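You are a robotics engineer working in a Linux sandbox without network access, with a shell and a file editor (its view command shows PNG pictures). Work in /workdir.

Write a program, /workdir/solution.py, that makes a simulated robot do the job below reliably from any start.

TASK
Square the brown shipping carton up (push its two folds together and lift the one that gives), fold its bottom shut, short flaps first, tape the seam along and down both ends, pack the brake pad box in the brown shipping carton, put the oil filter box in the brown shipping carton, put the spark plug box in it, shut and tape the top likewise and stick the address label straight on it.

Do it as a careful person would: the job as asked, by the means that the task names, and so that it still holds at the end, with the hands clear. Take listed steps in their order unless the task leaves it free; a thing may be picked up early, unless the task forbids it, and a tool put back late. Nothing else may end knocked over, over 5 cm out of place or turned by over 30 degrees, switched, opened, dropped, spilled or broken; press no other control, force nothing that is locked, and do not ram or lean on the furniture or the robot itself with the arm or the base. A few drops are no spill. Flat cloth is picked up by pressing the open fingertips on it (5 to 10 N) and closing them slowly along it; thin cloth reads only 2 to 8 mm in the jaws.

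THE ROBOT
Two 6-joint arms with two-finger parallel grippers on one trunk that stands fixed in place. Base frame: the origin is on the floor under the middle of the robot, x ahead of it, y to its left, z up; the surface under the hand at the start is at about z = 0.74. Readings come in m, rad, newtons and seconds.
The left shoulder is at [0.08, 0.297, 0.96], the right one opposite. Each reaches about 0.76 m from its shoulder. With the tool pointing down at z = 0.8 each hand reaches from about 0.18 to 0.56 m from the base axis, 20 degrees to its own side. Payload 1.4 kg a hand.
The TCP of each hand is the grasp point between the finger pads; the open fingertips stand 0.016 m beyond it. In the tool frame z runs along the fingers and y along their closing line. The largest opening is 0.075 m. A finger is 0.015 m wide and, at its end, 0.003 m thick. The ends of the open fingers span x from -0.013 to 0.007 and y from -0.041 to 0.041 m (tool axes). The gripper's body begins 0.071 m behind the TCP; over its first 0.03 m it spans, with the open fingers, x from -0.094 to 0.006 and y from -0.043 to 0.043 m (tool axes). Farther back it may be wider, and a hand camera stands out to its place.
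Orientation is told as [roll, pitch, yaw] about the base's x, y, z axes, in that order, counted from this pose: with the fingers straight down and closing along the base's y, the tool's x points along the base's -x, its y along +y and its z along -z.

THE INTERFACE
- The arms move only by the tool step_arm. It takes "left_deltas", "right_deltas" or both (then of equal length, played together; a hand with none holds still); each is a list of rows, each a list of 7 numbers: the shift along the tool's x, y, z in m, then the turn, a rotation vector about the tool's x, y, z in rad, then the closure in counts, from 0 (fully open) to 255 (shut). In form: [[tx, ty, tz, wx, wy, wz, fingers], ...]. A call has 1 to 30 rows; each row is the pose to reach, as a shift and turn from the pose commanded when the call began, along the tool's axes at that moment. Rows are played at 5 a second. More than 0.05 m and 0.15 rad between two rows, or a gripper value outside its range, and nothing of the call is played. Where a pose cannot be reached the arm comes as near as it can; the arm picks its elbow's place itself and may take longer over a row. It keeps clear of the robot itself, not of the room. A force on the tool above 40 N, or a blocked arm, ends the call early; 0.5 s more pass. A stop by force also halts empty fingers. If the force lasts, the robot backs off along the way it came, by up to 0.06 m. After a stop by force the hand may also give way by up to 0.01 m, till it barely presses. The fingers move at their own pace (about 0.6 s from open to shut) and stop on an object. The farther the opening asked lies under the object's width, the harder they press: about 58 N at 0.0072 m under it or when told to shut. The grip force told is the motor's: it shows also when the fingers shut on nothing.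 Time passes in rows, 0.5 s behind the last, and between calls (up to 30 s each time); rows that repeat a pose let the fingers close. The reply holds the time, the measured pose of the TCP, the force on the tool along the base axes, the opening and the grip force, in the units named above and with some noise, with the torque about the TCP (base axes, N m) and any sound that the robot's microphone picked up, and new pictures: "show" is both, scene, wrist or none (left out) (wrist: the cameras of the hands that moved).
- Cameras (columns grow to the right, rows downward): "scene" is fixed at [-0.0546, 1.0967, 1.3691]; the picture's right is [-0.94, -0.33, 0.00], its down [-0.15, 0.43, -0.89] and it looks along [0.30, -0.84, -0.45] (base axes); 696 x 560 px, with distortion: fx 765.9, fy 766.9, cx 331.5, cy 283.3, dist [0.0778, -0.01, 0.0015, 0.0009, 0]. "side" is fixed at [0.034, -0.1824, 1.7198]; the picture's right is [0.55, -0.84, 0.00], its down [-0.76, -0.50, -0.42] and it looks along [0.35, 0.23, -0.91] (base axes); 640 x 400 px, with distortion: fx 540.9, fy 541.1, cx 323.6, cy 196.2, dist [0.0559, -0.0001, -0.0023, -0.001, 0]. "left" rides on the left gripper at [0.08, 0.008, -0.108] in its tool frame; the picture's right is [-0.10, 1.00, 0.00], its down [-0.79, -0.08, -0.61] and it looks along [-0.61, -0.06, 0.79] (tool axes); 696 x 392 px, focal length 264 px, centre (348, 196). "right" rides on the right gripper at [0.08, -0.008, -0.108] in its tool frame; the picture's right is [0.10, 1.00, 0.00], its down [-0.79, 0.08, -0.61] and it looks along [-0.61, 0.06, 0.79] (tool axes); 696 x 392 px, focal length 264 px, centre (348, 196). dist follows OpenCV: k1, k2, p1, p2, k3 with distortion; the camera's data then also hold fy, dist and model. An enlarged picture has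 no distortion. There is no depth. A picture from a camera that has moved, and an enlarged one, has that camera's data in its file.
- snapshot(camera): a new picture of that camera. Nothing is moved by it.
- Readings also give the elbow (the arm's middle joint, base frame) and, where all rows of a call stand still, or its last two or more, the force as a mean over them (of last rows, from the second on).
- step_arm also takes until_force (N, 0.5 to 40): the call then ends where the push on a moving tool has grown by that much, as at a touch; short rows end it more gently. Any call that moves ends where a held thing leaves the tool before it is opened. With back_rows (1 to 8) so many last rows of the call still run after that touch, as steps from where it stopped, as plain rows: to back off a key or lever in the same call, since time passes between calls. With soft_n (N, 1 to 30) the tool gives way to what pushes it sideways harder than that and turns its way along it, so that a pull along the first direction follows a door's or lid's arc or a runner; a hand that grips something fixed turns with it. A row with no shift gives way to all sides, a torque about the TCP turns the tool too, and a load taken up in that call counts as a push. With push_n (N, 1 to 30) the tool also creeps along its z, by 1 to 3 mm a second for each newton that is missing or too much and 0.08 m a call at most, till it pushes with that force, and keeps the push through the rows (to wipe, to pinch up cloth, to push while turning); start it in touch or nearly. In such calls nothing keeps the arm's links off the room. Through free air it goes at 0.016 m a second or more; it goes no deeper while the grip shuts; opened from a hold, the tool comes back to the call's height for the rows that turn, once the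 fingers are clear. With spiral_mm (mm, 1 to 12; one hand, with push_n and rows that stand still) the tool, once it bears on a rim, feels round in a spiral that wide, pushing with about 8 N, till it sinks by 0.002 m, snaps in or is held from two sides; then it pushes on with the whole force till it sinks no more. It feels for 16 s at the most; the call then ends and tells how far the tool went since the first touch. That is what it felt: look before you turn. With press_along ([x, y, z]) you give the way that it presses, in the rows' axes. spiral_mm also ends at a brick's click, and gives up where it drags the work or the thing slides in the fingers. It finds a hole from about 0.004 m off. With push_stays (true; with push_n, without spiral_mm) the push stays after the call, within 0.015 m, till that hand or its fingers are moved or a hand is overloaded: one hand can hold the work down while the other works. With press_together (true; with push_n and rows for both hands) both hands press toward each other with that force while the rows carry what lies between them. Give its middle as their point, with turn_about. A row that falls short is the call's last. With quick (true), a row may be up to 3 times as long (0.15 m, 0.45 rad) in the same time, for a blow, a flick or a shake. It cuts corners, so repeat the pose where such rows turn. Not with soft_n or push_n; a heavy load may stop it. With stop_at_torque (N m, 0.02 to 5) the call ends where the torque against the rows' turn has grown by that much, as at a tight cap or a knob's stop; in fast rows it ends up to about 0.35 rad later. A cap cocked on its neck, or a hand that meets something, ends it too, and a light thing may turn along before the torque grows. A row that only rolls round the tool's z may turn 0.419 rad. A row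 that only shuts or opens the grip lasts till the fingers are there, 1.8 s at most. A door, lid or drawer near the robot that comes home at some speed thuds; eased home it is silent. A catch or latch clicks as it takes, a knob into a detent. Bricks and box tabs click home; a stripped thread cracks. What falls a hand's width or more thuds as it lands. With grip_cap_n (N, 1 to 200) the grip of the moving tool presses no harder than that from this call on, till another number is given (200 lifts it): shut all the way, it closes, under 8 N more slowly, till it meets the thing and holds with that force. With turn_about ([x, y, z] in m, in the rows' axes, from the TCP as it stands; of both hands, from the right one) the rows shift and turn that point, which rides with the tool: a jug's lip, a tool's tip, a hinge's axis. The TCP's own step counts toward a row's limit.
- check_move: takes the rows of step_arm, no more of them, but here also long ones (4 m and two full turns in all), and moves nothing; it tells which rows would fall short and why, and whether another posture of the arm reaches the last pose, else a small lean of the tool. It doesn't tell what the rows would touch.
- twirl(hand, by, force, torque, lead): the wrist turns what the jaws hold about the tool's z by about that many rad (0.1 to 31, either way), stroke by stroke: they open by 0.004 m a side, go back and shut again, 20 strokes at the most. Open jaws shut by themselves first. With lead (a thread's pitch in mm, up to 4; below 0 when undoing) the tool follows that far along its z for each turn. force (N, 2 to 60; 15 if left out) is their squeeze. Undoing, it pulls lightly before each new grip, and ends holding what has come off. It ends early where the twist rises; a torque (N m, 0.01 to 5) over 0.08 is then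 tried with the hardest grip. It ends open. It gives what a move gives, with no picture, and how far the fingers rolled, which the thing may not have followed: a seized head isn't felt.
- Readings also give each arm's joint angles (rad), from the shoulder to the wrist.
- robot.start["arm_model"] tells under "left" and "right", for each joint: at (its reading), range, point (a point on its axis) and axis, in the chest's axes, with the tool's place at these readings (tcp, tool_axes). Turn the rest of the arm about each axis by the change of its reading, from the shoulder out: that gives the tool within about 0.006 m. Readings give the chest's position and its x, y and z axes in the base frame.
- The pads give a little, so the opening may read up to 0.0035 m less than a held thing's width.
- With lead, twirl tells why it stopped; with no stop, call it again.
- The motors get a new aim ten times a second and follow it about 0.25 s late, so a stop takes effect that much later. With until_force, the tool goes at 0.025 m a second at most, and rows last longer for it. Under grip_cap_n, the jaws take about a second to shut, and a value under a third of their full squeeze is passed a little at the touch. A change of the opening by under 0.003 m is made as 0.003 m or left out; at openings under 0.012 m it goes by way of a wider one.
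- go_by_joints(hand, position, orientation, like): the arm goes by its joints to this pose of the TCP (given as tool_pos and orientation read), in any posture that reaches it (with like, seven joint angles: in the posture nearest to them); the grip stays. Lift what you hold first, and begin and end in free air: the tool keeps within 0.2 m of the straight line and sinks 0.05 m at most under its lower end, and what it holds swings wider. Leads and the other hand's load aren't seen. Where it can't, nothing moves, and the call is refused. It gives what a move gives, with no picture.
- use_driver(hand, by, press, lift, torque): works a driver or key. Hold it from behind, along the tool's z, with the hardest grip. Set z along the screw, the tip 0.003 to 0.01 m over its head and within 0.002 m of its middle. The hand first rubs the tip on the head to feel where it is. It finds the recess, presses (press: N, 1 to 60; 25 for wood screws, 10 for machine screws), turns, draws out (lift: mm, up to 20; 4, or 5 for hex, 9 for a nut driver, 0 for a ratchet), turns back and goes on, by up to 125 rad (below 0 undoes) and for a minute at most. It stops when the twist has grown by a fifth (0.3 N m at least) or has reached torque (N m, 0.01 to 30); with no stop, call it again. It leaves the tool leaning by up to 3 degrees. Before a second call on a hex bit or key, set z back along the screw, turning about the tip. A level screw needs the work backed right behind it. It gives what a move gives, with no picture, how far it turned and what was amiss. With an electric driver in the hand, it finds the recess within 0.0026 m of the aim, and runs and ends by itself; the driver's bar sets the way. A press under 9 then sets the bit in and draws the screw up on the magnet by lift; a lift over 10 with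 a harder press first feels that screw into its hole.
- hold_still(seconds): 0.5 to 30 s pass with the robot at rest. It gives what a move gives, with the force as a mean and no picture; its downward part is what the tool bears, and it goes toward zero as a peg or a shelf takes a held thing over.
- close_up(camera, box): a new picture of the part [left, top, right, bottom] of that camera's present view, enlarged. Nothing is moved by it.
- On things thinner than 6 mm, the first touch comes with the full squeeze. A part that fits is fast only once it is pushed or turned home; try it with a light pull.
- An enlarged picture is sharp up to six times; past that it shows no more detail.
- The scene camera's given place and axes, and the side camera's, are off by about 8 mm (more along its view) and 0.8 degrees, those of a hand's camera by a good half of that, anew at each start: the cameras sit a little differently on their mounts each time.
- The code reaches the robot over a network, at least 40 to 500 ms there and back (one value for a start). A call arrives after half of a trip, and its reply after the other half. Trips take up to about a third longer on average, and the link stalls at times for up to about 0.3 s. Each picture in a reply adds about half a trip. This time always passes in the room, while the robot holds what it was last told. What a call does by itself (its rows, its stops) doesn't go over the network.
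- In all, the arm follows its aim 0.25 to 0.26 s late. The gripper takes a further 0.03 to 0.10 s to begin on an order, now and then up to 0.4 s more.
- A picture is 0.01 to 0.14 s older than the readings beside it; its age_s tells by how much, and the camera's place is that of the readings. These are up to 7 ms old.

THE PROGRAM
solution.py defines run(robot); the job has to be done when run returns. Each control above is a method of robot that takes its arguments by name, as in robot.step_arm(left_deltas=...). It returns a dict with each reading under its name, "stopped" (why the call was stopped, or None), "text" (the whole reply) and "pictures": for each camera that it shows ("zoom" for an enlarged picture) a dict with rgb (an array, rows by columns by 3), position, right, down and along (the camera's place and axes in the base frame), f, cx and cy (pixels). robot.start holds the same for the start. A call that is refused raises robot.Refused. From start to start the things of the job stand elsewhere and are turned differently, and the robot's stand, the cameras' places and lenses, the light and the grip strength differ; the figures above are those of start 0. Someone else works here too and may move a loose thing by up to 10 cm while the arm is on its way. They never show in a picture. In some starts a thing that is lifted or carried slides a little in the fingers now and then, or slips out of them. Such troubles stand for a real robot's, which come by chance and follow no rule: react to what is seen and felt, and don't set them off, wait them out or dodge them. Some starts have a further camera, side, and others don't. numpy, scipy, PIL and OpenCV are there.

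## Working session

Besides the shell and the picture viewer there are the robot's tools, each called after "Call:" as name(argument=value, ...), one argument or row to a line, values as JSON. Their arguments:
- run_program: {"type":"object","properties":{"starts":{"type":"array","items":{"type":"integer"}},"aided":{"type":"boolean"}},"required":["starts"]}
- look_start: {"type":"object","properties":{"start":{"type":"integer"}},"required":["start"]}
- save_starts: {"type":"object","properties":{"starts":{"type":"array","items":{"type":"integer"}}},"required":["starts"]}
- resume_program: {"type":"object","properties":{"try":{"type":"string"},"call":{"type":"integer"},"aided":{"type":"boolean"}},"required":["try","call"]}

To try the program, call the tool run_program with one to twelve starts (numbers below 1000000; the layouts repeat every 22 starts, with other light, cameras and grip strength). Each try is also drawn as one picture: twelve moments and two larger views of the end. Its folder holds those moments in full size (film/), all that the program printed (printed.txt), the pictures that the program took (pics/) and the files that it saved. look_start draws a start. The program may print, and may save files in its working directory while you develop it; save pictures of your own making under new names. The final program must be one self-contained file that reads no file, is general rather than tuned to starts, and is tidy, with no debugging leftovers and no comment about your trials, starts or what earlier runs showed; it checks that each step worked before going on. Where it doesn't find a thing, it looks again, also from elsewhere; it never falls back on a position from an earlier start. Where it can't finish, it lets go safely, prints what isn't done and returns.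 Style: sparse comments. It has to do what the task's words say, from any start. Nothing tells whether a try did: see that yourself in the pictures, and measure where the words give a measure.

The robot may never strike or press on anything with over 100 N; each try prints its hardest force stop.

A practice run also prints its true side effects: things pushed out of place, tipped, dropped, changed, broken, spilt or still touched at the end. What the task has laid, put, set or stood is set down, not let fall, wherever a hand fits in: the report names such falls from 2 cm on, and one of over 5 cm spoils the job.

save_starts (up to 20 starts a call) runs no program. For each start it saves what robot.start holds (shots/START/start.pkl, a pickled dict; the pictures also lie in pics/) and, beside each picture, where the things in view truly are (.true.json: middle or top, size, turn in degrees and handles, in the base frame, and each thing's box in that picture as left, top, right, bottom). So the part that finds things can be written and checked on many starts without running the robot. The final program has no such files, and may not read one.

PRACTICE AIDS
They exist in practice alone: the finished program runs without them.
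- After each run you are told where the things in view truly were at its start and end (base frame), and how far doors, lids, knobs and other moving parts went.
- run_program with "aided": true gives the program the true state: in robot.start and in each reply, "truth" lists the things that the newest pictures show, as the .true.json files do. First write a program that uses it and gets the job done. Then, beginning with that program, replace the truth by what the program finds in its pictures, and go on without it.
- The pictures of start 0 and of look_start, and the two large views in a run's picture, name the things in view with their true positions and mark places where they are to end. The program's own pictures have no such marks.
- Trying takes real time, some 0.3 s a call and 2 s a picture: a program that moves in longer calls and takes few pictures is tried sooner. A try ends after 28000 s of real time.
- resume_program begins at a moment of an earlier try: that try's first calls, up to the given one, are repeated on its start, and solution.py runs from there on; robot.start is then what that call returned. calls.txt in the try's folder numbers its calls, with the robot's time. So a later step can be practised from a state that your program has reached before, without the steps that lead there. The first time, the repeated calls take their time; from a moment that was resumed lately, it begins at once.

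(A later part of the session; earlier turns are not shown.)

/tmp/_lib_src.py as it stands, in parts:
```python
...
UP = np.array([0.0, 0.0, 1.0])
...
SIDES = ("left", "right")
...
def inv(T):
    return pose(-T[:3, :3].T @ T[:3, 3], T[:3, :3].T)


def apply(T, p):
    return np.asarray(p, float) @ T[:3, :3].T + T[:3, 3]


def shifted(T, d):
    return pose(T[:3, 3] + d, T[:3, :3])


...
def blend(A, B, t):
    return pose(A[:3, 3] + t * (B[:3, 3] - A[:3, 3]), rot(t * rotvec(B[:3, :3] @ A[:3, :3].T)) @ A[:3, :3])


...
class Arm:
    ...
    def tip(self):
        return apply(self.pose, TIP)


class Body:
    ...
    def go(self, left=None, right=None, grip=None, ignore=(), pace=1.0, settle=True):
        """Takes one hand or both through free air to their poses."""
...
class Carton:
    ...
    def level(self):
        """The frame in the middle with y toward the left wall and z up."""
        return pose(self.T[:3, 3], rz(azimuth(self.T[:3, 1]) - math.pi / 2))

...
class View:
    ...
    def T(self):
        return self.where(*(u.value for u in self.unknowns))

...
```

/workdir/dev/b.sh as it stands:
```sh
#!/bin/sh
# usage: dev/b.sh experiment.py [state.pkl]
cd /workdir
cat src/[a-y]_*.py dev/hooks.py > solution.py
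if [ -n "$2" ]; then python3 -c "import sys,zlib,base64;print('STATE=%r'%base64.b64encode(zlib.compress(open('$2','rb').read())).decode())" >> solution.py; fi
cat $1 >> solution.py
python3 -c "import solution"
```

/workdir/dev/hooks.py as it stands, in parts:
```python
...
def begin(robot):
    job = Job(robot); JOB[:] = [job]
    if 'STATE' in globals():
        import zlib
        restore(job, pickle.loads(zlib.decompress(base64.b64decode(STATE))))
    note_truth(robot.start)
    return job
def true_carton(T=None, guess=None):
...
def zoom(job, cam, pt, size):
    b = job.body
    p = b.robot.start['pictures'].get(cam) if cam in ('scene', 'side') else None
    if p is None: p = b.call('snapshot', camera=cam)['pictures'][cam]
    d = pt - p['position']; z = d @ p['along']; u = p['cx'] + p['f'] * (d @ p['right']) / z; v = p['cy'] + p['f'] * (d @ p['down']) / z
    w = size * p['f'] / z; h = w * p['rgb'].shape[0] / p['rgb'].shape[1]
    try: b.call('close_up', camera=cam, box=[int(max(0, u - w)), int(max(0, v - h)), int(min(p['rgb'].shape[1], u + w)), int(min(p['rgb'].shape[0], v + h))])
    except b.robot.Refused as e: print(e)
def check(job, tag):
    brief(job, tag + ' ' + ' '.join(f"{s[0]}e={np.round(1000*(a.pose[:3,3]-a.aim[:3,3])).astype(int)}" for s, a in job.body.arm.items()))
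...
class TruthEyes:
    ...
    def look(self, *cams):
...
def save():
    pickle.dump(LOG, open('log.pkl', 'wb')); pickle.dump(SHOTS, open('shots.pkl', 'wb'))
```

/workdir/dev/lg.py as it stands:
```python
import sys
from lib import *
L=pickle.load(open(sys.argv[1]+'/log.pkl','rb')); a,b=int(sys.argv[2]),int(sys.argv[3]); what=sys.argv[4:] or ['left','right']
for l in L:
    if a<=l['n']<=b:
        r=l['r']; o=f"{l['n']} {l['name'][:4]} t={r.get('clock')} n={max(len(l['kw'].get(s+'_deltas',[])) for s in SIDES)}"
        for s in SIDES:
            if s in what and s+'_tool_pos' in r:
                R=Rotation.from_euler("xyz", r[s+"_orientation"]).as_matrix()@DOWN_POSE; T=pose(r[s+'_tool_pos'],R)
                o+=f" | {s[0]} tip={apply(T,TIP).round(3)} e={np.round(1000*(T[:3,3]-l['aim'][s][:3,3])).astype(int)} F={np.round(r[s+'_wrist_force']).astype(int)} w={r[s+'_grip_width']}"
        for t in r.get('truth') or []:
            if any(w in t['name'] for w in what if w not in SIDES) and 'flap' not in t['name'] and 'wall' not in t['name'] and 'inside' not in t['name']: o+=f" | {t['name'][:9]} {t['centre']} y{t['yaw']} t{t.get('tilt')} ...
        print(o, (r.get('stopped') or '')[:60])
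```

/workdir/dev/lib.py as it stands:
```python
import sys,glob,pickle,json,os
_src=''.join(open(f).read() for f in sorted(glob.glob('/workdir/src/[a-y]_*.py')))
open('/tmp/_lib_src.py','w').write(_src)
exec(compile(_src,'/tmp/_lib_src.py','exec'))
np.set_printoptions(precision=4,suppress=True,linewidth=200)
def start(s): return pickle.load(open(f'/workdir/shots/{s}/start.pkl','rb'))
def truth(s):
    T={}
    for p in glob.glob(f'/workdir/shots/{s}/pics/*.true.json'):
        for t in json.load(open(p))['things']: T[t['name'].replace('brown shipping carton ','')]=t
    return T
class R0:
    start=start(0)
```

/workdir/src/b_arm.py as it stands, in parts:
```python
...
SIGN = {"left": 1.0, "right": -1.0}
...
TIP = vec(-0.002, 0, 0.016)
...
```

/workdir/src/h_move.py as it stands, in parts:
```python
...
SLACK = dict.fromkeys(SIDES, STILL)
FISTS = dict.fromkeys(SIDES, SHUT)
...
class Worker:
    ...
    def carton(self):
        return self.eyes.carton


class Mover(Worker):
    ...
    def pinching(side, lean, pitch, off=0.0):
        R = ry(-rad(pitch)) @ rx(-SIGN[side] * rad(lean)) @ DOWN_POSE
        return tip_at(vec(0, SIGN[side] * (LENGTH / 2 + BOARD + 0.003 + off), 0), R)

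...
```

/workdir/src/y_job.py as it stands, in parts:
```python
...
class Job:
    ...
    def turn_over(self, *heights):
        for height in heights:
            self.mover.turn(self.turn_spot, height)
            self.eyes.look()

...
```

Call:
resume_program(
  try="runs/038_start13",
  call=68,
  aided=true,
)

```text
start 13: the program crashed; ended at 219 s after 44 calls; force stops 0; side effects: none; picture: runs/039_start13/film.png
truly, at the start (base frame, m): brown shipping carton middle [0.36, -0.004, 0.742], turned -79.0 degrees; brake pad box middle [0.609, 0.14, 0.754], turned 154.0 degrees; brown shipping carton inside top [0.316, -0.013, 0.818], turned -79.0 degrees; oil filter box middle [0.461, 0.182, 0.761], turned 164.0 degrees; spark plug box middle [0.383, 0.281, 0.752], turned 52.0 degrees; address label middle [0.421, -0.406, 0.815], turned -84.0 degrees; brown shipping carton back bottom flap middle [0.3, -0.168, 0.751], turned to 0.0 degrees (shut 90.0, open 0.0); brown shipping carton back wall middle [0.387, -0.152, 0.751], turned to 178.0 degrees (shut 90.0, open 0.0); brown shipping carton right bottom flap middle [0.31, -0.197, 0.744], turned to -0.0 degrees (shut 90.0, open 0.0); brown shipping carton right wall middle [0.393, -0.181, 0.744], turned to 2.0 degrees (shut 90.0, open 0.0); brown shipping carton front bottom flap middle [0.272, -0.021, 0.742], turned to 0.0 degrees (shut 90.0, open 0.0); brown shipping carton left bottom flap middle [0.271, 0.009, 0.748], turned to 0.0 degrees (shut 90.0, open 0.0); brown shipping carton left wall middle [0.354, 0.025, 0.748], turned to 2.0 degrees (shut 90.0, open 0.0); brown shipping carton back top flap middle [0.475, -0.135, 0.751], turned to 0.0 degrees (shut 90.0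, open 0.0); brown shipping carton left top flap middle [0.437, 0.041, 0.748], turned to 0.0 degrees (shut 90.0, open 0.0); brown shipping carton right top flap middle [0.477, -0.165, 0.744], turned to -0.0 degrees (shut 90.0, open 0.0)
truly, at the end (base frame, m): brown shipping carton middle [0.354, 0.059, 0.742], turned -89.0 degrees; brake pad box middle [0.484, 0.371, 0.754], turned -91.0 degrees; brown shipping carton inside top [0.31, 0.058, 0.818], turned -89.0 degrees; oil filter box middle [0.34, 0.366, 0.761], turned -91.0 degrees; spark plug box middle [0.542, 0.223, 0.752], turned -57.0 degrees; address label middle [0.421, -0.406, 0.815], turned -84.0 degrees; label feeder middle [0.446, -0.403, 0.777], turned -84.0 degrees; brown shipping carton left bottom flap middle [0.269, 0.109, 0.797], turned to 0.0 degrees (shut 90.0, open 0.0); brown shipping carton left wall middle [0.354, 0.111, 0.797], turned to 43.6 degrees (shut 90.0, open 0.0); brown shipping carton left top flap middle [0.438, 0.112, 0.797], turned to 0.0 degrees (shut 90.0, open 0.0); brown shipping carton right bottom flap middle [0.272, -0.103, 0.794], turned to -0.0 degrees (shut 90.0, open 0.0); brown shipping carton right wall middle [0.356, -0.102, 0.794], turned to 43.6 degrees (shut 90.0, open 0.0); red tape gun middle [0.493, -0.617, 0.769], turned 26.0 degrees; brown shipping carton back bottom flap middle [0.267, -0.051, 0.849], turned to 0.1 degrees (shut 90.0, open 0.0); brown shipping carton back wall middle [0.356, -0.05, 0.849], turned to 136.4 degrees (shut 90.0, open 0.0); brown shipping carton right top flap middle [0.441, -0.101, 0.794], turned to 0.3 degrees (shut 90.0, open 0.0)
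truly, parts that move: brown shipping carton back bottom flap turns from 90 (shut) to 0 (open) degrees: 0 at the start, 0 to 0.1 on the way, 0.1 at the end; brown shipping carton back wall turns from 90 (shut) to 0 (open) degrees: 178 at the start, 45 to 178 on the way, 136.4 at the end; brown shipping carton right bottom flap turns from 90 (shut) to 0 (open) degrees: -0 at the start, -0 to -0 on the way, -0 at the end; brown shipping carton right wall turns from 90 (shut) to 0 (open) degrees: 2 at the start, 2 to 135 on the way, 43.6 at the end; brown shipping carton front bottom flap turns from 90 (shut) to 0 (open) degrees: 0 at the start, 0 to 0.1 on the way, 0 at the end; brown shipping carton left bottom flap turns from 90 (shut) to 0 (open) degrees: 0 at the start, 0 to 0 on the way, 0 at the end; brown shipping carton left wall turns from 90 (shut) to 0 (open) degrees: 2 at the start, 2 to 135 on the way, 43.6 at the end; brown shipping carton back top flap turns from 90 (shut) to 0 (open) degrees: 0 at the start, 0 to 4.1 on the way, 1.2 at the end
FL=[-2 -2 -2] FR=[-4 -8 17]
#92 free le=[-1  0 -1] re=[7 1 5]: th=88  c=[381   3 819] yaw=-3 turn=0 tilt=0 FL=[-3 -2 -2] FR=[-1  0 -3]
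MARK square 93 t 176.2
{'left': ((45, 65), np.float64(0.38203696520837527)), 'right': ((52, 55), np.float64(0.2844882043348252))}
#98 pinched le=[-2 -6  1] re=[-1  5  1]: th=90  c=[377   2 819] yaw=-5 turn=0 tilt=0 FL=[-1  4  1] FR=[-1 -5  1]
#100 carried le=[  3 -23   7] re=[ 8 21 15]: th=88 bt=3 c=[374 -26 819] yaw=-6 turn=0 tilt=0 FL=[-5 -1 -1] FR=[-4  1  4]
#103 released le=[ 2 -2  0] re=[17 -4 31]: th=61 ft=4 bt=4 c=[377 -59 818] yaw=-6 turn=6 tilt=-0 FL=[-7 -1  1] FR=[-2 -6 12]
MARK turned 104 t 195.4
#106 level le=[ 1 -1  2] re=[-4 -3 -6]: th=48  c=[353  -7 799] yaw=4 turn=-0 tilt=-0 FL=[0 0 4] FR=[ 0 -1  3]
#108 folded le=[ 0 -1  3] re=[ 1  3 -1]: th=26  c=[357  -8 777] yaw=1 turn=-0 tilt=0 FL=[ 2 -2  0] FR=[0 1 3]
#109 back le=[ 2 -3  1] re=[ 1  1 -1]: th=44  c=[355   4 796] yaw=1 turn=0 tilt=0 FL=[ 4 -3  1] FR=[ 0  1 -3]
{'left': ((38, 15), np.float64(0.7426989891421587)), 'right': ((38, 45), np.float64(0.8466522373998121))}
Traceback (most recent call last):
  File "solution.py", line 1640, in run
    job.shut(); job.mark('shut')
    ~~~~~~~~^^
  File "solution.py", line 1482, in shut
    self.mover.place(self.tape_spot)
    ~~~~~~~~~~~~~~~~^^^^^^^^^^^^^^^^
  File "solution.py", line 970, in place
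    self.carry([L] + [shifted(blend(L, goal, t), 0.018 * UP) for t in (0, 0.25, 0.5, 0.75, 1)] + [goal])
    ~~~~~~~~~~^^^^^^^^^^^^^^^^^^^^^^^^^^^^^^^^^^^^^^^^^^^^^^^^^^^^^^^^^^^^^^^^^^^^^^^^^^^^^^^^^^^^^^^^^^
  File "solution.py", line 944, in carry
    body.go(**{side: T[0] for side, T in hands([L], 0.025).items()}, grip=FISTS)
    ~~~~~~~^^^^^^^^^^^^^^^^^^^^^^^^^^^^^^^^^^^^^^^^^^^^^^^^^^^^^^^^^^^^^^^^^^^^^
  File "solution.py", line 487, in go
    if all(self.follow(part, pace) for part in self.plan(goals, ignore)):
       ~~~^^^^^^^^^^^^^^^^^^^^^^^^^^^^^^^^^^^^^^^^^^^^^^^^^^^^^^^^^^^^^^
  File "solution.py", line 487, in <genexpr>
    if all(self.follow(part, pace) for part in self.plan(goals, ignore)):
                                               ~~~~~~~~~^^^^^^^^^^^^^^^
  File "solution.py", line 506, in plan
    raise Failed("no free path for the arms")
<run_path>.Failed: no free path for the arms
```

```bash
cd /workdir && cut -c1-200 runs/039_start13/printed.txt | head -24; cd dev; python3 lg.py ../runs/039_start13 94 103 left right carton | cut -c1-250; cat ../runs/019_start13/printed.txt | grep -A8 "MARK bent" | cut -c1-200
```

```text
#79 open f=8 aim=2 angle=4.2 reach=-0.008 left=-0.002 le=[-1 -2  0] re=[-1  8  5]: th=2  c=[379 -42 746] yaw=-2 turn=0 tilt=0 FL=[0 7 3] FR=[ 3 -6 -2]
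#80 open f=12 aim=7 angle=8.5 reach=-0.008 left=-0.003 le=[-1 -2  1] re=[-3  8  3]: th=2  c=[378 -41 751] yaw=-3 turn=0 tilt=-2 FL=[1 8 2] FR=[-1 -8 -3]
#81 open f=15 aim=13 angle=14.8 reach=-0.007 left=-0.003 le=[-1 -3  1] re=[-5  8  2]: th=2  c=[377 -41 759] yaw=-3 turn=0 tilt=-4 FL=[ 0 10  2] FR=[ -1 -13   0]
#82 open f=12 aim=23 angle=23.5 reach=-0.002 left=-0.003 le=[-1 -3  0] re=[-2  2  1]: th=2  c=[379 -39 770] yaw=-3 turn=0 tilt=-8 FL=[0 8 3] FR=[  0 -12  -2]
#83 open f=12 aim=35 angle=35.0 reach=-0.006 left=-0.003 le=[-1 -2  1] re=[-6  5 -3]: th=32  c=[377 -30 783] yaw=-3 turn=0 tilt=0 FL=[1 8 2] FR=[ 0 -8 -2]
#84 open f=12 aim=46 angle=46.8 reach=-0.004 left=-0.002 le=[-1 -2  0] re=[-7  3 -2]: th=44  c=[377 -21 796] yaw=-3 turn=0 tilt=0 FL=[-1  7  2] FR=[ 0 -9  2]
#85 open f=12 aim=58 angle=60.6 reach=-0.002 left=-0.002 le=[-1 -2  0] re=[-6  6  2]: th=58  c=[378  -8 808] yaw=-3 turn=0 tilt=0 FL=[0 6 3] FR=[ 0 -7  5]
#90 bent le=[-1  0 -1] re=[ 4 -4 26]: th=135  c=[393  94 796] yaw=-2 turn=0 tilt=-0 FL=[-2 -2 -2] FR=[-4 -8 17]
#92 free le=[-1  0 -1] re=[7 1 5]: th=88  c=[381   3 819] yaw=-3 turn=0 tilt=0 FL=[-3 -2 -2] FR=[-1  0 -3]
MARK square 93 t 176.2
{'left': ((45, 65), np.float64(0.38203696520837527)), 'right': ((52, 55), np.float64(0.2844882043348252))}
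#98 pinched le=[-2 -6  1] re=[-1  5  1]: th=90  c=[377   2 819] yaw=-5 turn=0 tilt=0 FL=[-1  4  1] FR=[-1 -5  1]
#100 carried le=[  3 -23   7] re=[ 8 21 15]: th=88 bt=3 c=[374 -26 819] yaw=-6 turn=0 tilt=0 FL=[-5 -1 -1] FR=[-4  1  4]
#103 released le=[ 2 -2  0] re=[17 -4 31]: th=61 ft=4 bt=4 c=[377 -59 818] yaw=-6 turn=6 tilt=-0 FL=[-7 -1  1] FR=[-2 -6 12]
MARK turned 104 t 195.4
#106 level le=[ 1 -1  2] re=[-4 -3 -6]: th=48  c=[353  -7 799] yaw=4 turn=-0 tilt=-0 FL=[0 0 4] FR=[ 0 -1  3]
#108 folded le=[ 0 -1  3] re=[ 1  3 -1]: th=26  c=[357  -8 777] yaw=1 turn=-0 tilt=0 FL=[ 2 -2  0] FR=[0 1 3]
#109 back le=[ 2 -3  1] re=[ 1  1 -1]: th=44  c=[355   4 796] yaw=1 turn=0 tilt=0 FL=[ 4 -3  1] FR=[ 0  1 -3]
{'left': ((38, 15), np.float64(0.7426989891421587)), 'right': ((38, 45), np.float64(0.8466522373998121))}
Traceback (most recent call last):
94 step t=180.2 n=14 | l tip=[0.38  0.138 0.812] e=[-7  0 -6] F=[0 0 4] w=0.0 | r tip=[ 0.367 -0.135  0.809] e=[-8  0 -9] F=[ 0 -1  2] w=0.0 | brown shi [0.381, 0.005, 0.742] y-93.0 t0  
95 step t=181.3 n=2 | l tip=[0.39  0.138 0.821] e=[3 0 2] F=[-1  1 -4] w=0.0 | r tip=[ 0.379 -0.135  0.822] e=[4 0 3] F=[-1  1 -4] w=0.0 | brown shi [0.381, 0.005, 0.742] y-93.0 t0  
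96 step t=182.4 n=2 | l tip=[0.385 0.137 0.819] e=[-2 -1  0] F=[ 1  0 -4] w=0.0 | r tip=[ 0.375 -0.136  0.817] e=[ 0 -1 -2] F=[0 0 3] w=0.0 | brown shi [0.381, 0.005, 0.742] y-93.0 t0  
97 step t=183.9 n=4 | l tip=[0.386 0.111 0.817] e=[ 1  0 -2] F=[-1  2  4] w=0.0 | r tip=[ 0.376 -0.108  0.816] e=[-1  0 -2] F=[-2 -2  3] w=0.0 | brown shi [0.381, 0.005, 0.742] y-93.0 t0  
98 step t=185.5 n=4 | l tip=[0.384 0.107 0.819] e=[-2 -6  1] F=[-1  4  1] w=0.0 | r tip=[ 0.375 -0.105  0.819] e=[-1  5  1] F=[-1 -5  1] w=0.0 | brown shi [0.377, 0.002, 0.742] y-95.0 t0  
99 step t=186.4 n=1 | l tip=[0.386 0.107 0.819] e=[1 0 0] F=[-1  9  3] w=0.0 | r tip=[ 0.374 -0.103  0.816] e=[-2  2 -2] F=[ -2 -10   4] w=0.0 | brown shi [0.377, 0.002, 0.742] y-95.0 t0  
100 step t=190.9 n=19 | l tip=[0.383 0.102 0.918] e=[  3 -23   7] F=[-5 -1 -1] w=0.0 | r tip=[ 0.389 -0.064  0.926] e=[ 8 21 15] F=[-4  1  4] w=0.0 | brown shi [0.374, -0.023, 0.742] y-96.0 t0  
101 step t=192.8 n=6 | l tip=[0.379 0.103 0.879] e=[ -1 -22  11] F=[0 0 2] w=0.0 | r tip=[ 0.399 -0.059  0.921] e=[18 26 52] F=[ 0  0 16] w=0.0 | brown shi [0.374, -0.022, 0.746] y-96.0 t5  
102 step t=194.3 n=3 | l tip=[0.38  0.124 0.868] e=[ 0 -4  0] F=[-3 -1  1] w=0.0 | r tip=[ 0.399 -0.073  0.92 ] e=[17 13 51] F=[ 0  0 18] w=0.0 | brown shi [0.374, -0.022, 0.746] y-96.0 t5  
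103 step t=195.4 n=2 | l tip=[0.382 0.154 0.867] e=[ 2 -2  0] F=[-7 -1  1] w=0.0 | r tip=[ 0.398 -0.12   0.899] e=[17 -4 31] F=[-2 -6 12] w=0.0 | brown shi [0.373, -0.023, 0.751] y-96.0 t6  
MARK bent 45 t 75.5
{'left': ((45, 65), np.float64(0.2839758680289444)), 'right': ((38, 65), np.float64(0.33573583365114407))}
#48 near le=[-4  1 -3] re=[3 1 0]: th=84  c=[0.391 0.056 0.819] yaw=-4 turn=-0 tilt=0 FL=[1 2 3] FR=[-2 -3  1]
#49 pinched le=[-5 -2 -2] re=[2 5 0]: th=88  c=[0.39  0.057 0.819] yaw=-4 turn=-0 tilt=0 FL=[ 1  3 -1] FR=[ 1 -4 -2]
#50 turned le=[ 3 -3 -2] re=[ 3  6 -6]: th=92  c=[0.4   0.022 0.905] yaw=-4 turn=88 tilt=1 FL=[-8  5 -1] FR=[-9 -4 -1]
#51 down le=[ 0 -3  0] re=[1 6 0]: th=93  c=[0.397 0.022 0.867] yaw=-4 turn=90 tilt=0 FL=[0 6 1] FR=[-1 -4  2]
#53 released le=[ 4 -2  0] re=[ 3  3 -3]: th=93  c=[0.397 0.022 0.866] yaw=-4 turn=90 tilt=0 FL=[-7 -2  1] FR=[2 1 0]
MARK turned 54 t 92.1
#56 folded 90 le=[ 2 12  3] re=[ 1 -7  1]: th=90 lb=95 rb=87 c=[0.398 0.025 0.866] yaw=-4 turn=90 tilt=-0 FL=[0 3 7] FR=[ 0 -4  7]
```

```bash
cd /workdir && cat > dev/y3.py <<'EOF'
def run(robot):
    job = begin(robot); body = job.body
    move = body.move
    def slow(left=None, right=None, **kw):
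        if isinstance(left, list) and len(left) > 3:
            A, B = body.left.aim, body.right.aim
            left = [blend(A, left[0], t) for t in (0.2, 0.5)] + left; right = [blend(B, right[0], t) for t in (0.2, 0.5)] + right
            for k, (l, r) in enumerate(zip(left, right)):
                move(l, r, **kw); job.check(f'step {k} {body.left.tip.round(3)} {body.right.tip.round(3)}')
                if k in (0, 2): zoom(job, 'side', job.eyes.carton.T[:3, 3], 0.25)
            return True
        return move(left, right, **kw)
    body.move = slow
    try:
        job.turn_over(0.127)
    finally: save()
EOF
sh dev/b.sh dev/y3.py runs/039_start13/state_square.pkl; sed -n 1,3p runs/039_start13/calls.txt; tail -2 runs/039_start13/calls.txt
```

```text
1 0.9 s go_by_joints
2 1.8 s go_by_joints
3 2.0 s snapshot
111 216.8 s step_arm
112 219.3 s step_arm
```

Call:
resume_program(
  try="runs/039_start13",
  call=93,
  aided=true,
)

```text
start 13: the program ran to its end; ended at 202 s after 21 calls; force stops 0; side effects: order back is still touched; order back top is still touched; picture: runs/040_start13/film.png
truly, at the start (base frame, m): brown shipping carton middle [0.36, -0.004, 0.742], turned -79.0 degrees; brake pad box middle [0.609, 0.14, 0.754], turned 154.0 degrees; brown shipping carton inside top [0.316, -0.013, 0.818], turned -79.0 degrees; oil filter box middle [0.461, 0.182, 0.761], turned 164.0 degrees; spark plug box middle [0.383, 0.281, 0.752], turned 52.0 degrees; address label middle [0.421, -0.406, 0.815], turned -84.0 degrees; brown shipping carton back bottom flap middle [0.3, -0.168, 0.751], turned to 0.0 degrees (shut 90.0, open 0.0); brown shipping carton back wall middle [0.387, -0.152, 0.751], turned to 178.0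 degrees (shut 90.0, open 0.0); brown shipping carton right bottom flap middle [0.31, -0.197, 0.744], turned to -0.0 degrees (shut 90.0, open 0.0); brown shipping carton right wall middle [0.393, -0.181, 0.744], turned to 2.0 degrees (shut 90.0, open 0.0); brown shipping carton front bottom flap middle [0.272, -0.021, 0.742], turned to 0.0 degrees (shut 90.0, open 0.0); brown shipping carton left bottom flap middle [0.271, 0.009, 0.748], turned to 0.0 degrees (shut 90.0, open 0.0); brown shipping carton left wall middle [0.354, 0.025, 0.748], turned to 2.0 degrees (shut 90.0, open 0.0); brown shipping carton back top flap middle [0.475, -0.135, 0.751], turned to 0.0 degrees (shut 90.0, open 0.0); brown shipping carton left top flap middle [0.437, 0.041, 0.748], turned to 0.0 degrees (shut 90.0, open 0.0); brown shipping carton right top flap middle [0.477, -0.165, 0.744], turned to -0.0 degrees (shut 90.0, open 0.0)
truly, at the end (base frame, m): brown shipping carton middle [0.34, 0.007, 0.77], turned -86.0 degrees; brake pad box middle [0.484, 0.371, 0.754], turned -91.0 degrees; brown shipping carton inside top [0.297, -0.017, 0.844], turned -86.0 degrees; oil filter box middle [0.34, 0.366, 0.761], turned -91.0 degrees; spark plug box middle [0.542, 0.223, 0.752], turned -57.0 degrees; address label middle [0.421, -0.406, 0.815], turned -84.0 degrees; brown shipping carton back wall middle [0.35, -0.117, 0.859], turned to 129.7 degrees (shut 90.0, open 0.0); brown shipping carton back top flap middle [0.438, -0.11, 0.858], turned to 1.6 degrees (shut 90.0, open 0.0); brown shipping carton right top flap middle [0.437, -0.151, 0.784], turned to -1.5 degrees (shut 90.0, open 0.0); brown shipping carton right wall middle [0.353, -0.157, 0.785], turned to 50.3 degrees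 (shut 90.0, open 0.0); brown shipping carton left top flap middle [0.422, 0.053, 0.845], turned to 0.1 degrees (shut 90.0, open 0.0); brown shipping carton left wall middle [0.337, 0.047, 0.845], turned to 50.3 degrees (shut 90.0, open 0.0); brown shipping carton back bottom flap middle [0.261, -0.123, 0.859], turned to 0.1 degrees (shut 90.0, open 0.0); brown shipping carton right bottom flap middle [0.268, -0.163, 0.784], turned to -0.0 degrees (shut 90.0, open 0.0); brown shipping carton front top flap middle [0.429, 0.014, 0.771], turned to 1.2 degrees (shut 90.0, open 0.0); brown shipping carton left bottom flap middle [0.253, 0.041, 0.845], turned to 0.0 degrees (shut 90.0, open 0.0)
truly, parts that move: brown shipping carton back bottom flap turns from 90 (shut) to 0 (open) degrees: 0 at the start, 0 to 0.1 on the way, 0.1 at the end; brown shipping carton back wall turns from 90 (shut) to 0 (open) degrees: 178 at the start, 45 to 178 on the way, 129.7 at the end; brown shipping carton right bottom flap turns from 90 (shut) to 0 (open) degrees: -0 at the start, -0 to -0 on the way, -0 at the end; brown shipping carton right wall turns from 90 (shut) to 0 (open) degrees: 2 at the start, 2 to 135 on the way, 50.3 at the end; brown shipping carton front bottom flap turns from 90 (shut) to 0 (open) degrees: 0 at the start, 0 to 0.9 on the way, 0.6 at the end; brown shipping carton left bottom flap turns from 90 (shut) to 0 (open) degrees: 0 at the start, 0 to 0 on the way, 0 at the end; brown shipping carton left wall turns from 90 (shut) to 0 (open) degrees: 2 at the start, 2 to 135 on the way, 50.3 at the end; brown shipping carton back top flap turns from 90 (shut) to 0 (open) degrees: 0 at the start, 0 to 9.1 on the way, 1.6 at the end
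{'left': ((45, 65), np.float64(0.38203696520837527)), 'right': ((52, 55), np.float64(0.2844882043348252))}
#98 pinched le=[ 0 -5  1] re=[3 6 7]: th=92  c=[376   4 819] yaw=-5 turn=-0 tilt=0 FL=[0 5 1] FR=[-3 -6  2]
#100 step 0 [0.392 0.103 0.844] [ 0.382 -0.094  0.85 ] le=[ 6 -4 10] re=[ 6 10 16]: th=116  c=[380   2 829] yaw=-7 turn=-0 tilt=8 FL=[ 1  5 -3] FR=[-1 -6 -2]
#103 step 1 [0.386 0.094 0.87 ] [ 0.379 -0.089  0.876] le=[  0 -13  15] re=[ 3 15 21]: th=125  c=[375  -5 842] yaw=-6 turn=0 tilt=15 FL=[-1  3 -5] FR=[-2 -4 -2]
#104 step 2 [0.382 0.087 0.916] [ 0.378 -0.084  0.918] le=[ -3 -19  24] re=[ 2 19 26]: th=91  c=[373 -28 819] yaw=-6 turn=0 tilt=-0 FL=[-1  1 -3] FR=[ 0 -1 -4]
#107 step 3 [0.375 0.087 0.929] [ 0.375 -0.079  0.925] le=[ -9 -23  18] re=[-2 20 14]: th=87  c=[373 -34 818] yaw=-6 turn=-0 tilt=0 FL=[-1 -2 -3] FR=[-4  1  0]
#108 step 4 [0.38  0.093 0.925] [ 0.382 -0.072  0.922] le=[ -2 -23  14] re=[ 4 22 11]: th=87  c=[373 -34 818] yaw=-6 turn=-0 tilt=0 FL=[-5 -1 -1] FR=[-5  1 -1]
#109 step 5 [0.382 0.098 0.922] [ 0.385 -0.069  0.916] le=[  1 -22  11] re=[ 6 21  5]: th=87  c=[373 -34 818] yaw=-6 turn=-0 tilt=0 FL=[-5 -2 -1] FR=[-6  2  1]
#110 step 6 [0.381 0.103 0.922] [ 0.392 -0.064  0.922] le=[  1 -22  11] re=[12 22 11]: th=88 bt=8 c=[372 -33 819] yaw=-6 turn=-0 tilt=0 FL=[-7 -2  0] FR=[-6  0  3]
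#110 carried le=[  1 -22  11] re=[12 22 11]: th=88 bt=8 c=[372 -33 819] yaw=-6 turn=-0 tilt=0 FL=[-7 -2  0] FR=[-6  0  3]
#113 released le=[ 2 -1  0] re=[14  3  9]: th=52 bt=2 c=[360 -48 814] yaw=-2 turn=1 tilt=12 FL=[-7 -2  1] FR=[0 1 3]
```

```bash
cd /workdir && cat > dev/y3.py <<'EOF'
def run(robot):
    job = begin(robot); body = job.body; m = job.mover
    try:
        for force, lean, pitch in ((5, 38, 55), (8, 38, 55), (8, 52, 55), (5, 52, 55), (8, 38, 55), (3, 38, 55)):
            L = job.eyes.carton.level(); extra = 0
            hands = lambda F, off=0.0: {s: F @ m.pinching(s, lean, pitch, off + extra) for s in SIDES}
            body.go(**hands(L, 0.02), grip=FISTS)
            body.move(**hands(L, -0.002), speed=0.04)
            body.move(**hands(L), push={s: -SIGN[s] * force * L[:3, 1] for s in SIDES}, rows=3, hold=1)
            tips = lambda: f"{(1000 * apply(inv(true_carton(guess=job.eyes.carton).T), [body.left.tip, body.right.tip])).round().astype(int).tolist()}"
            job.check(f'{force} {lean} pinched ' + tips())
            extra = sum(SIGN[s] * (a.tip - apply(a.aim, TIP)) @ L[:3, 1] for s, a in body.arm.items()) / 2
            body.move(**hands(L))
            body.move(**hands(shifted(L, 0.012 * UP)), speed=0.04, hold=2); job.check('lifted ' + tips())
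            body.move(**hands(L), speed=0.04, hold=1)
            body.move(**hands(L, 0.002), push=SLACK, rows=3)
            body.move(**hands(L, 0.02), speed=0.08); job.eyes.look()
    finally: save()
EOF
sh dev/b.sh dev/y3.py runs/039_start13/state_square.pkl
```

```text
(no output)
```

Call:
resume_program(
  try="runs/039_start13",
  call=93,
  aided=true,
)

```text
start 13: the program ran to its end; ended at 260 s after 66 calls; force stops 0; side effects: none; picture: runs/041_start13/film.png
truly, at the start (base frame, m): brown shipping carton middle [0.36, -0.004, 0.742], turned -79.0 degrees; brake pad box middle [0.609, 0.14, 0.754], turned 154.0 degrees; brown shipping carton inside top [0.316, -0.013, 0.818], turned -79.0 degrees; oil filter box middle [0.461, 0.182, 0.761], turned 164.0 degrees; spark plug box middle [0.383, 0.281, 0.752], turned 52.0 degrees; address label middle [0.421, -0.406, 0.815], turned -84.0 degrees; brown shipping carton back bottom flap middle [0.3, -0.168, 0.751], turned to 0.0 degrees (shut 90.0, open 0.0); brown shipping carton back wall middle [0.387, -0.152, 0.751], turned to 178.0 degrees (shut 90.0, open 0.0); brown shipping carton right bottom flap middle [0.31, -0.197, 0.744], turned to -0.0 degrees (shut 90.0, open 0.0); brown shipping carton right wall middle [0.393, -0.181, 0.744], turned to 2.0 degrees (shut 90.0, open 0.0); brown shipping carton front bottom flap middle [0.272, -0.021, 0.742], turned to 0.0 degrees (shut 90.0, open 0.0); brown shipping carton left bottom flap middle [0.271, 0.009, 0.748], turned to 0.0 degrees (shut 90.0, open 0.0); brown shipping carton left wall middle [0.354, 0.025, 0.748], turned to 2.0 degrees (shut 90.0, open 0.0); brown shipping carton back top flap middle [0.475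, -0.135, 0.751], turned to 0.0 degrees (shut 90.0, open 0.0); brown shipping carton left top flap middle [0.437, 0.041, 0.748], turned to 0.0 degrees (shut 90.0, open 0.0); brown shipping carton right top flap middle [0.477, -0.165, 0.744], turned to -0.0 degrees (shut 90.0, open 0.0)
truly, at the end (base frame, m): brown shipping carton middle [0.373, -0.012, 0.742], turned -100.0 degrees; brake pad box middle [0.484, 0.371, 0.754], turned -91.0 degrees; oil filter box middle [0.34, 0.366, 0.761], turned -91.0 degrees; spark plug box middle [0.542, 0.223, 0.752], turned -57.0 degrees; address label middle [0.421, -0.406, 0.815], turned -84.0 degrees; brown shipping carton right wall middle [0.354, -0.121, 0.818], turned to 86.7 degrees (shut 90.0, open 0.0); brown shipping carton left wall middle [0.391, 0.089, 0.819], turned to 86.7 degrees (shut 90.0, open 0.0); brown shipping carton right bottom flap middle [0.27, -0.107, 0.818], turned to -0.0 degrees (shut 90.0, open 0.0); brown shipping carton left bottom flap middle [0.307, 0.104, 0.819], turned to 0.0 degrees (shut 90.0, open 0.0); brown shipping carton left top flap middle [0.474, 0.074, 0.819], turned to 0.0 degrees (shut 90.0, open 0.0); brown shipping carton right top flap middle [0.437, -0.136, 0.818], turned to -0.0 degrees (shut 90.0, open 0.0); brown shipping carton back wall middle [0.372, -0.02, 0.895], turned to 93.3 degrees (shut 90.0, open 0.0); brown shipping carton back bottom flap middle [0.284, -0.005, 0.895], turned to 0.0 degrees (shut 90.0, open 0.0); brown shipping carton front bottom flap middle [0.286, 0.003, 0.742], turned to 0.1 degrees (shut 90.0, open 0.0); brown shipping carton back top flap middle [0.459, -0.036, 0.895], turned to 0.0 degrees (shut 90.0, open 0.0); brown shipping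 carton front top flap middle [0.461, -0.027, 0.742], turned to 0.8 degrees (shut 90.0, open 0.0)
truly, parts that move: brown shipping carton back bottom flap turns from 90 (shut) to 0 (open) degrees: 0 at the start, 0 to 0 on the way, 0 at the end; brown shipping carton back wall turns from 90 (shut) to 0 (open) degrees: 178 at the start, 86.7 to 178 on the way, 93.3 at the end; brown shipping carton right bottom flap turns from 90 (shut) to 0 (open) degrees: -0 at the start, -0 to -0 on the way, -0 at the end; brown shipping carton right wall turns from 90 (shut) to 0 (open) degrees: 2 at the start, 2 to 93.3 on the way, 86.7 at the end; brown shipping carton front bottom flap turns from 90 (shut) to 0 (open) degrees: 0 at the start, 0 to 0.1 on the way, 0.1 at the end; brown shipping carton left bottom flap turns from 90 (shut) to 0 (open) degrees: 0 at the start, 0 to 0 on the way, 0 at the end; brown shipping carton left wall turns from 90 (shut) to 0 (open) degrees: 2 at the start, 2 to 93.3 on the way, 86.7 at the end; brown shipping carton back top flap turns from 90 (shut) to 0 (open) degrees: 0 at the start, 0 to 0 on the way, 0 at the end
#98 5 38 pinched [[-2, 105, -1], [2, -108, 3]] le=[-3 -5 -1] re=[2 5 2]: th=88  c=[381   4 819] yaw=-3 turn=0 tilt=0 FL=[-3  3  0] FR=[ 1 -2  1]
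#100 lifted [[-2, 104, 0], [2, -107, 3]] le=[0 0 0] re=[-1  2  2]: th=90  c=[381   5 830] yaw=-4 turn=0 tilt=0 FL=[ 0  5 -5] FR=[-1 -6 -5]
#109 8 38 pinched [[-2, 104, 1], [2, -107, 2]] le=[-2 -6  1] re=[1 6 2]: th=89  c=[379   1 819] yaw=-4 turn=0 tilt=-0 FL=[0 7 3] FR=[-1 -4 -2]
#111 lifted [[-2, 102, 2], [2, -106, 2]] le=[0 0 1] re=[2 1 3]: th=90  c=[380   2 830] yaw=-5 turn=-0 tilt=-1 FL=[ 0  8 -5] FR=[-2 -7 -4]
#121 8 52 pinched [[-6, 106, -2], [-3, -107, -2]] le=[-6 -4 -2] re=[-2  5 -2]: th=88  c=[380  -3 819] yaw=-5 turn=0 tilt=-0 FL=[1 5 1] FR=[ 1 -6  1]
#123 lifted [[-5, 105, -1], [-3, -107, -2]] le=[-1  1 -1] re=[-1  3  1]: th=90  c=[382  -1 832] yaw=-6 turn=-0 tilt=-1 FL=[ 3  8 -5] FR=[ 0 -6 -5]
#133 5 52 pinched [[-9, 107, -3], [-1, -108, 1]] le=[-9 -3 -3] re=[0 4 0]: th=87  c=[376  -8 819] yaw=-8 turn=0 tilt=0 FL=[0 2 1] FR=[-1 -2  0]
#135 lifted [[-7, 106, -1], [5, -106, 16]] le=[-7  1 -3] re=[4 2 4]: th=93  c=[376  -6 823] yaw=-8 turn=0 tilt=3 FL=[ 4  3 -5] FR=[ 1 -4 -5]
#144 8 38 pinched [[0, 103, 2], [-1, -107, -1]] le=[-1 -7  2] re=[-1  6 -1]: th=89  c=[373 -12 819] yaw=-8 turn=-0 tilt=0 FL=[-1  6  1] FR=[ 0 -4 -1]
#146 lifted [[0, 102, 3], [0, -106, -1]] le=[3 0 3] re=[-1  2  0]: th=90  c=[375 -10 830] yaw=-9 turn=-0 tilt=-0 FL=[ 1  8 -6] FR=[-2 -8 -4]
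#153 3 38 pinched [[-2, 106, -1], [-1, -108, -1]] le=[-3 -4 -1] re=[-1  5 -1]: th=87  c=[373 -14 818] yaw=-10 turn=0 tilt=0 FL=[-1  2  1] FR=[ 2  0 -1]
#155 lifted [[-2, 104, 1], [-1, -108, -2]] le=[ 0  0 -1] re=[3 2 3]: th=87  c=[376 -13 832] yaw=-9 turn=-1 tilt=-2 FL=[ 0  4 -5] FR=[-2 -4 -3]
```

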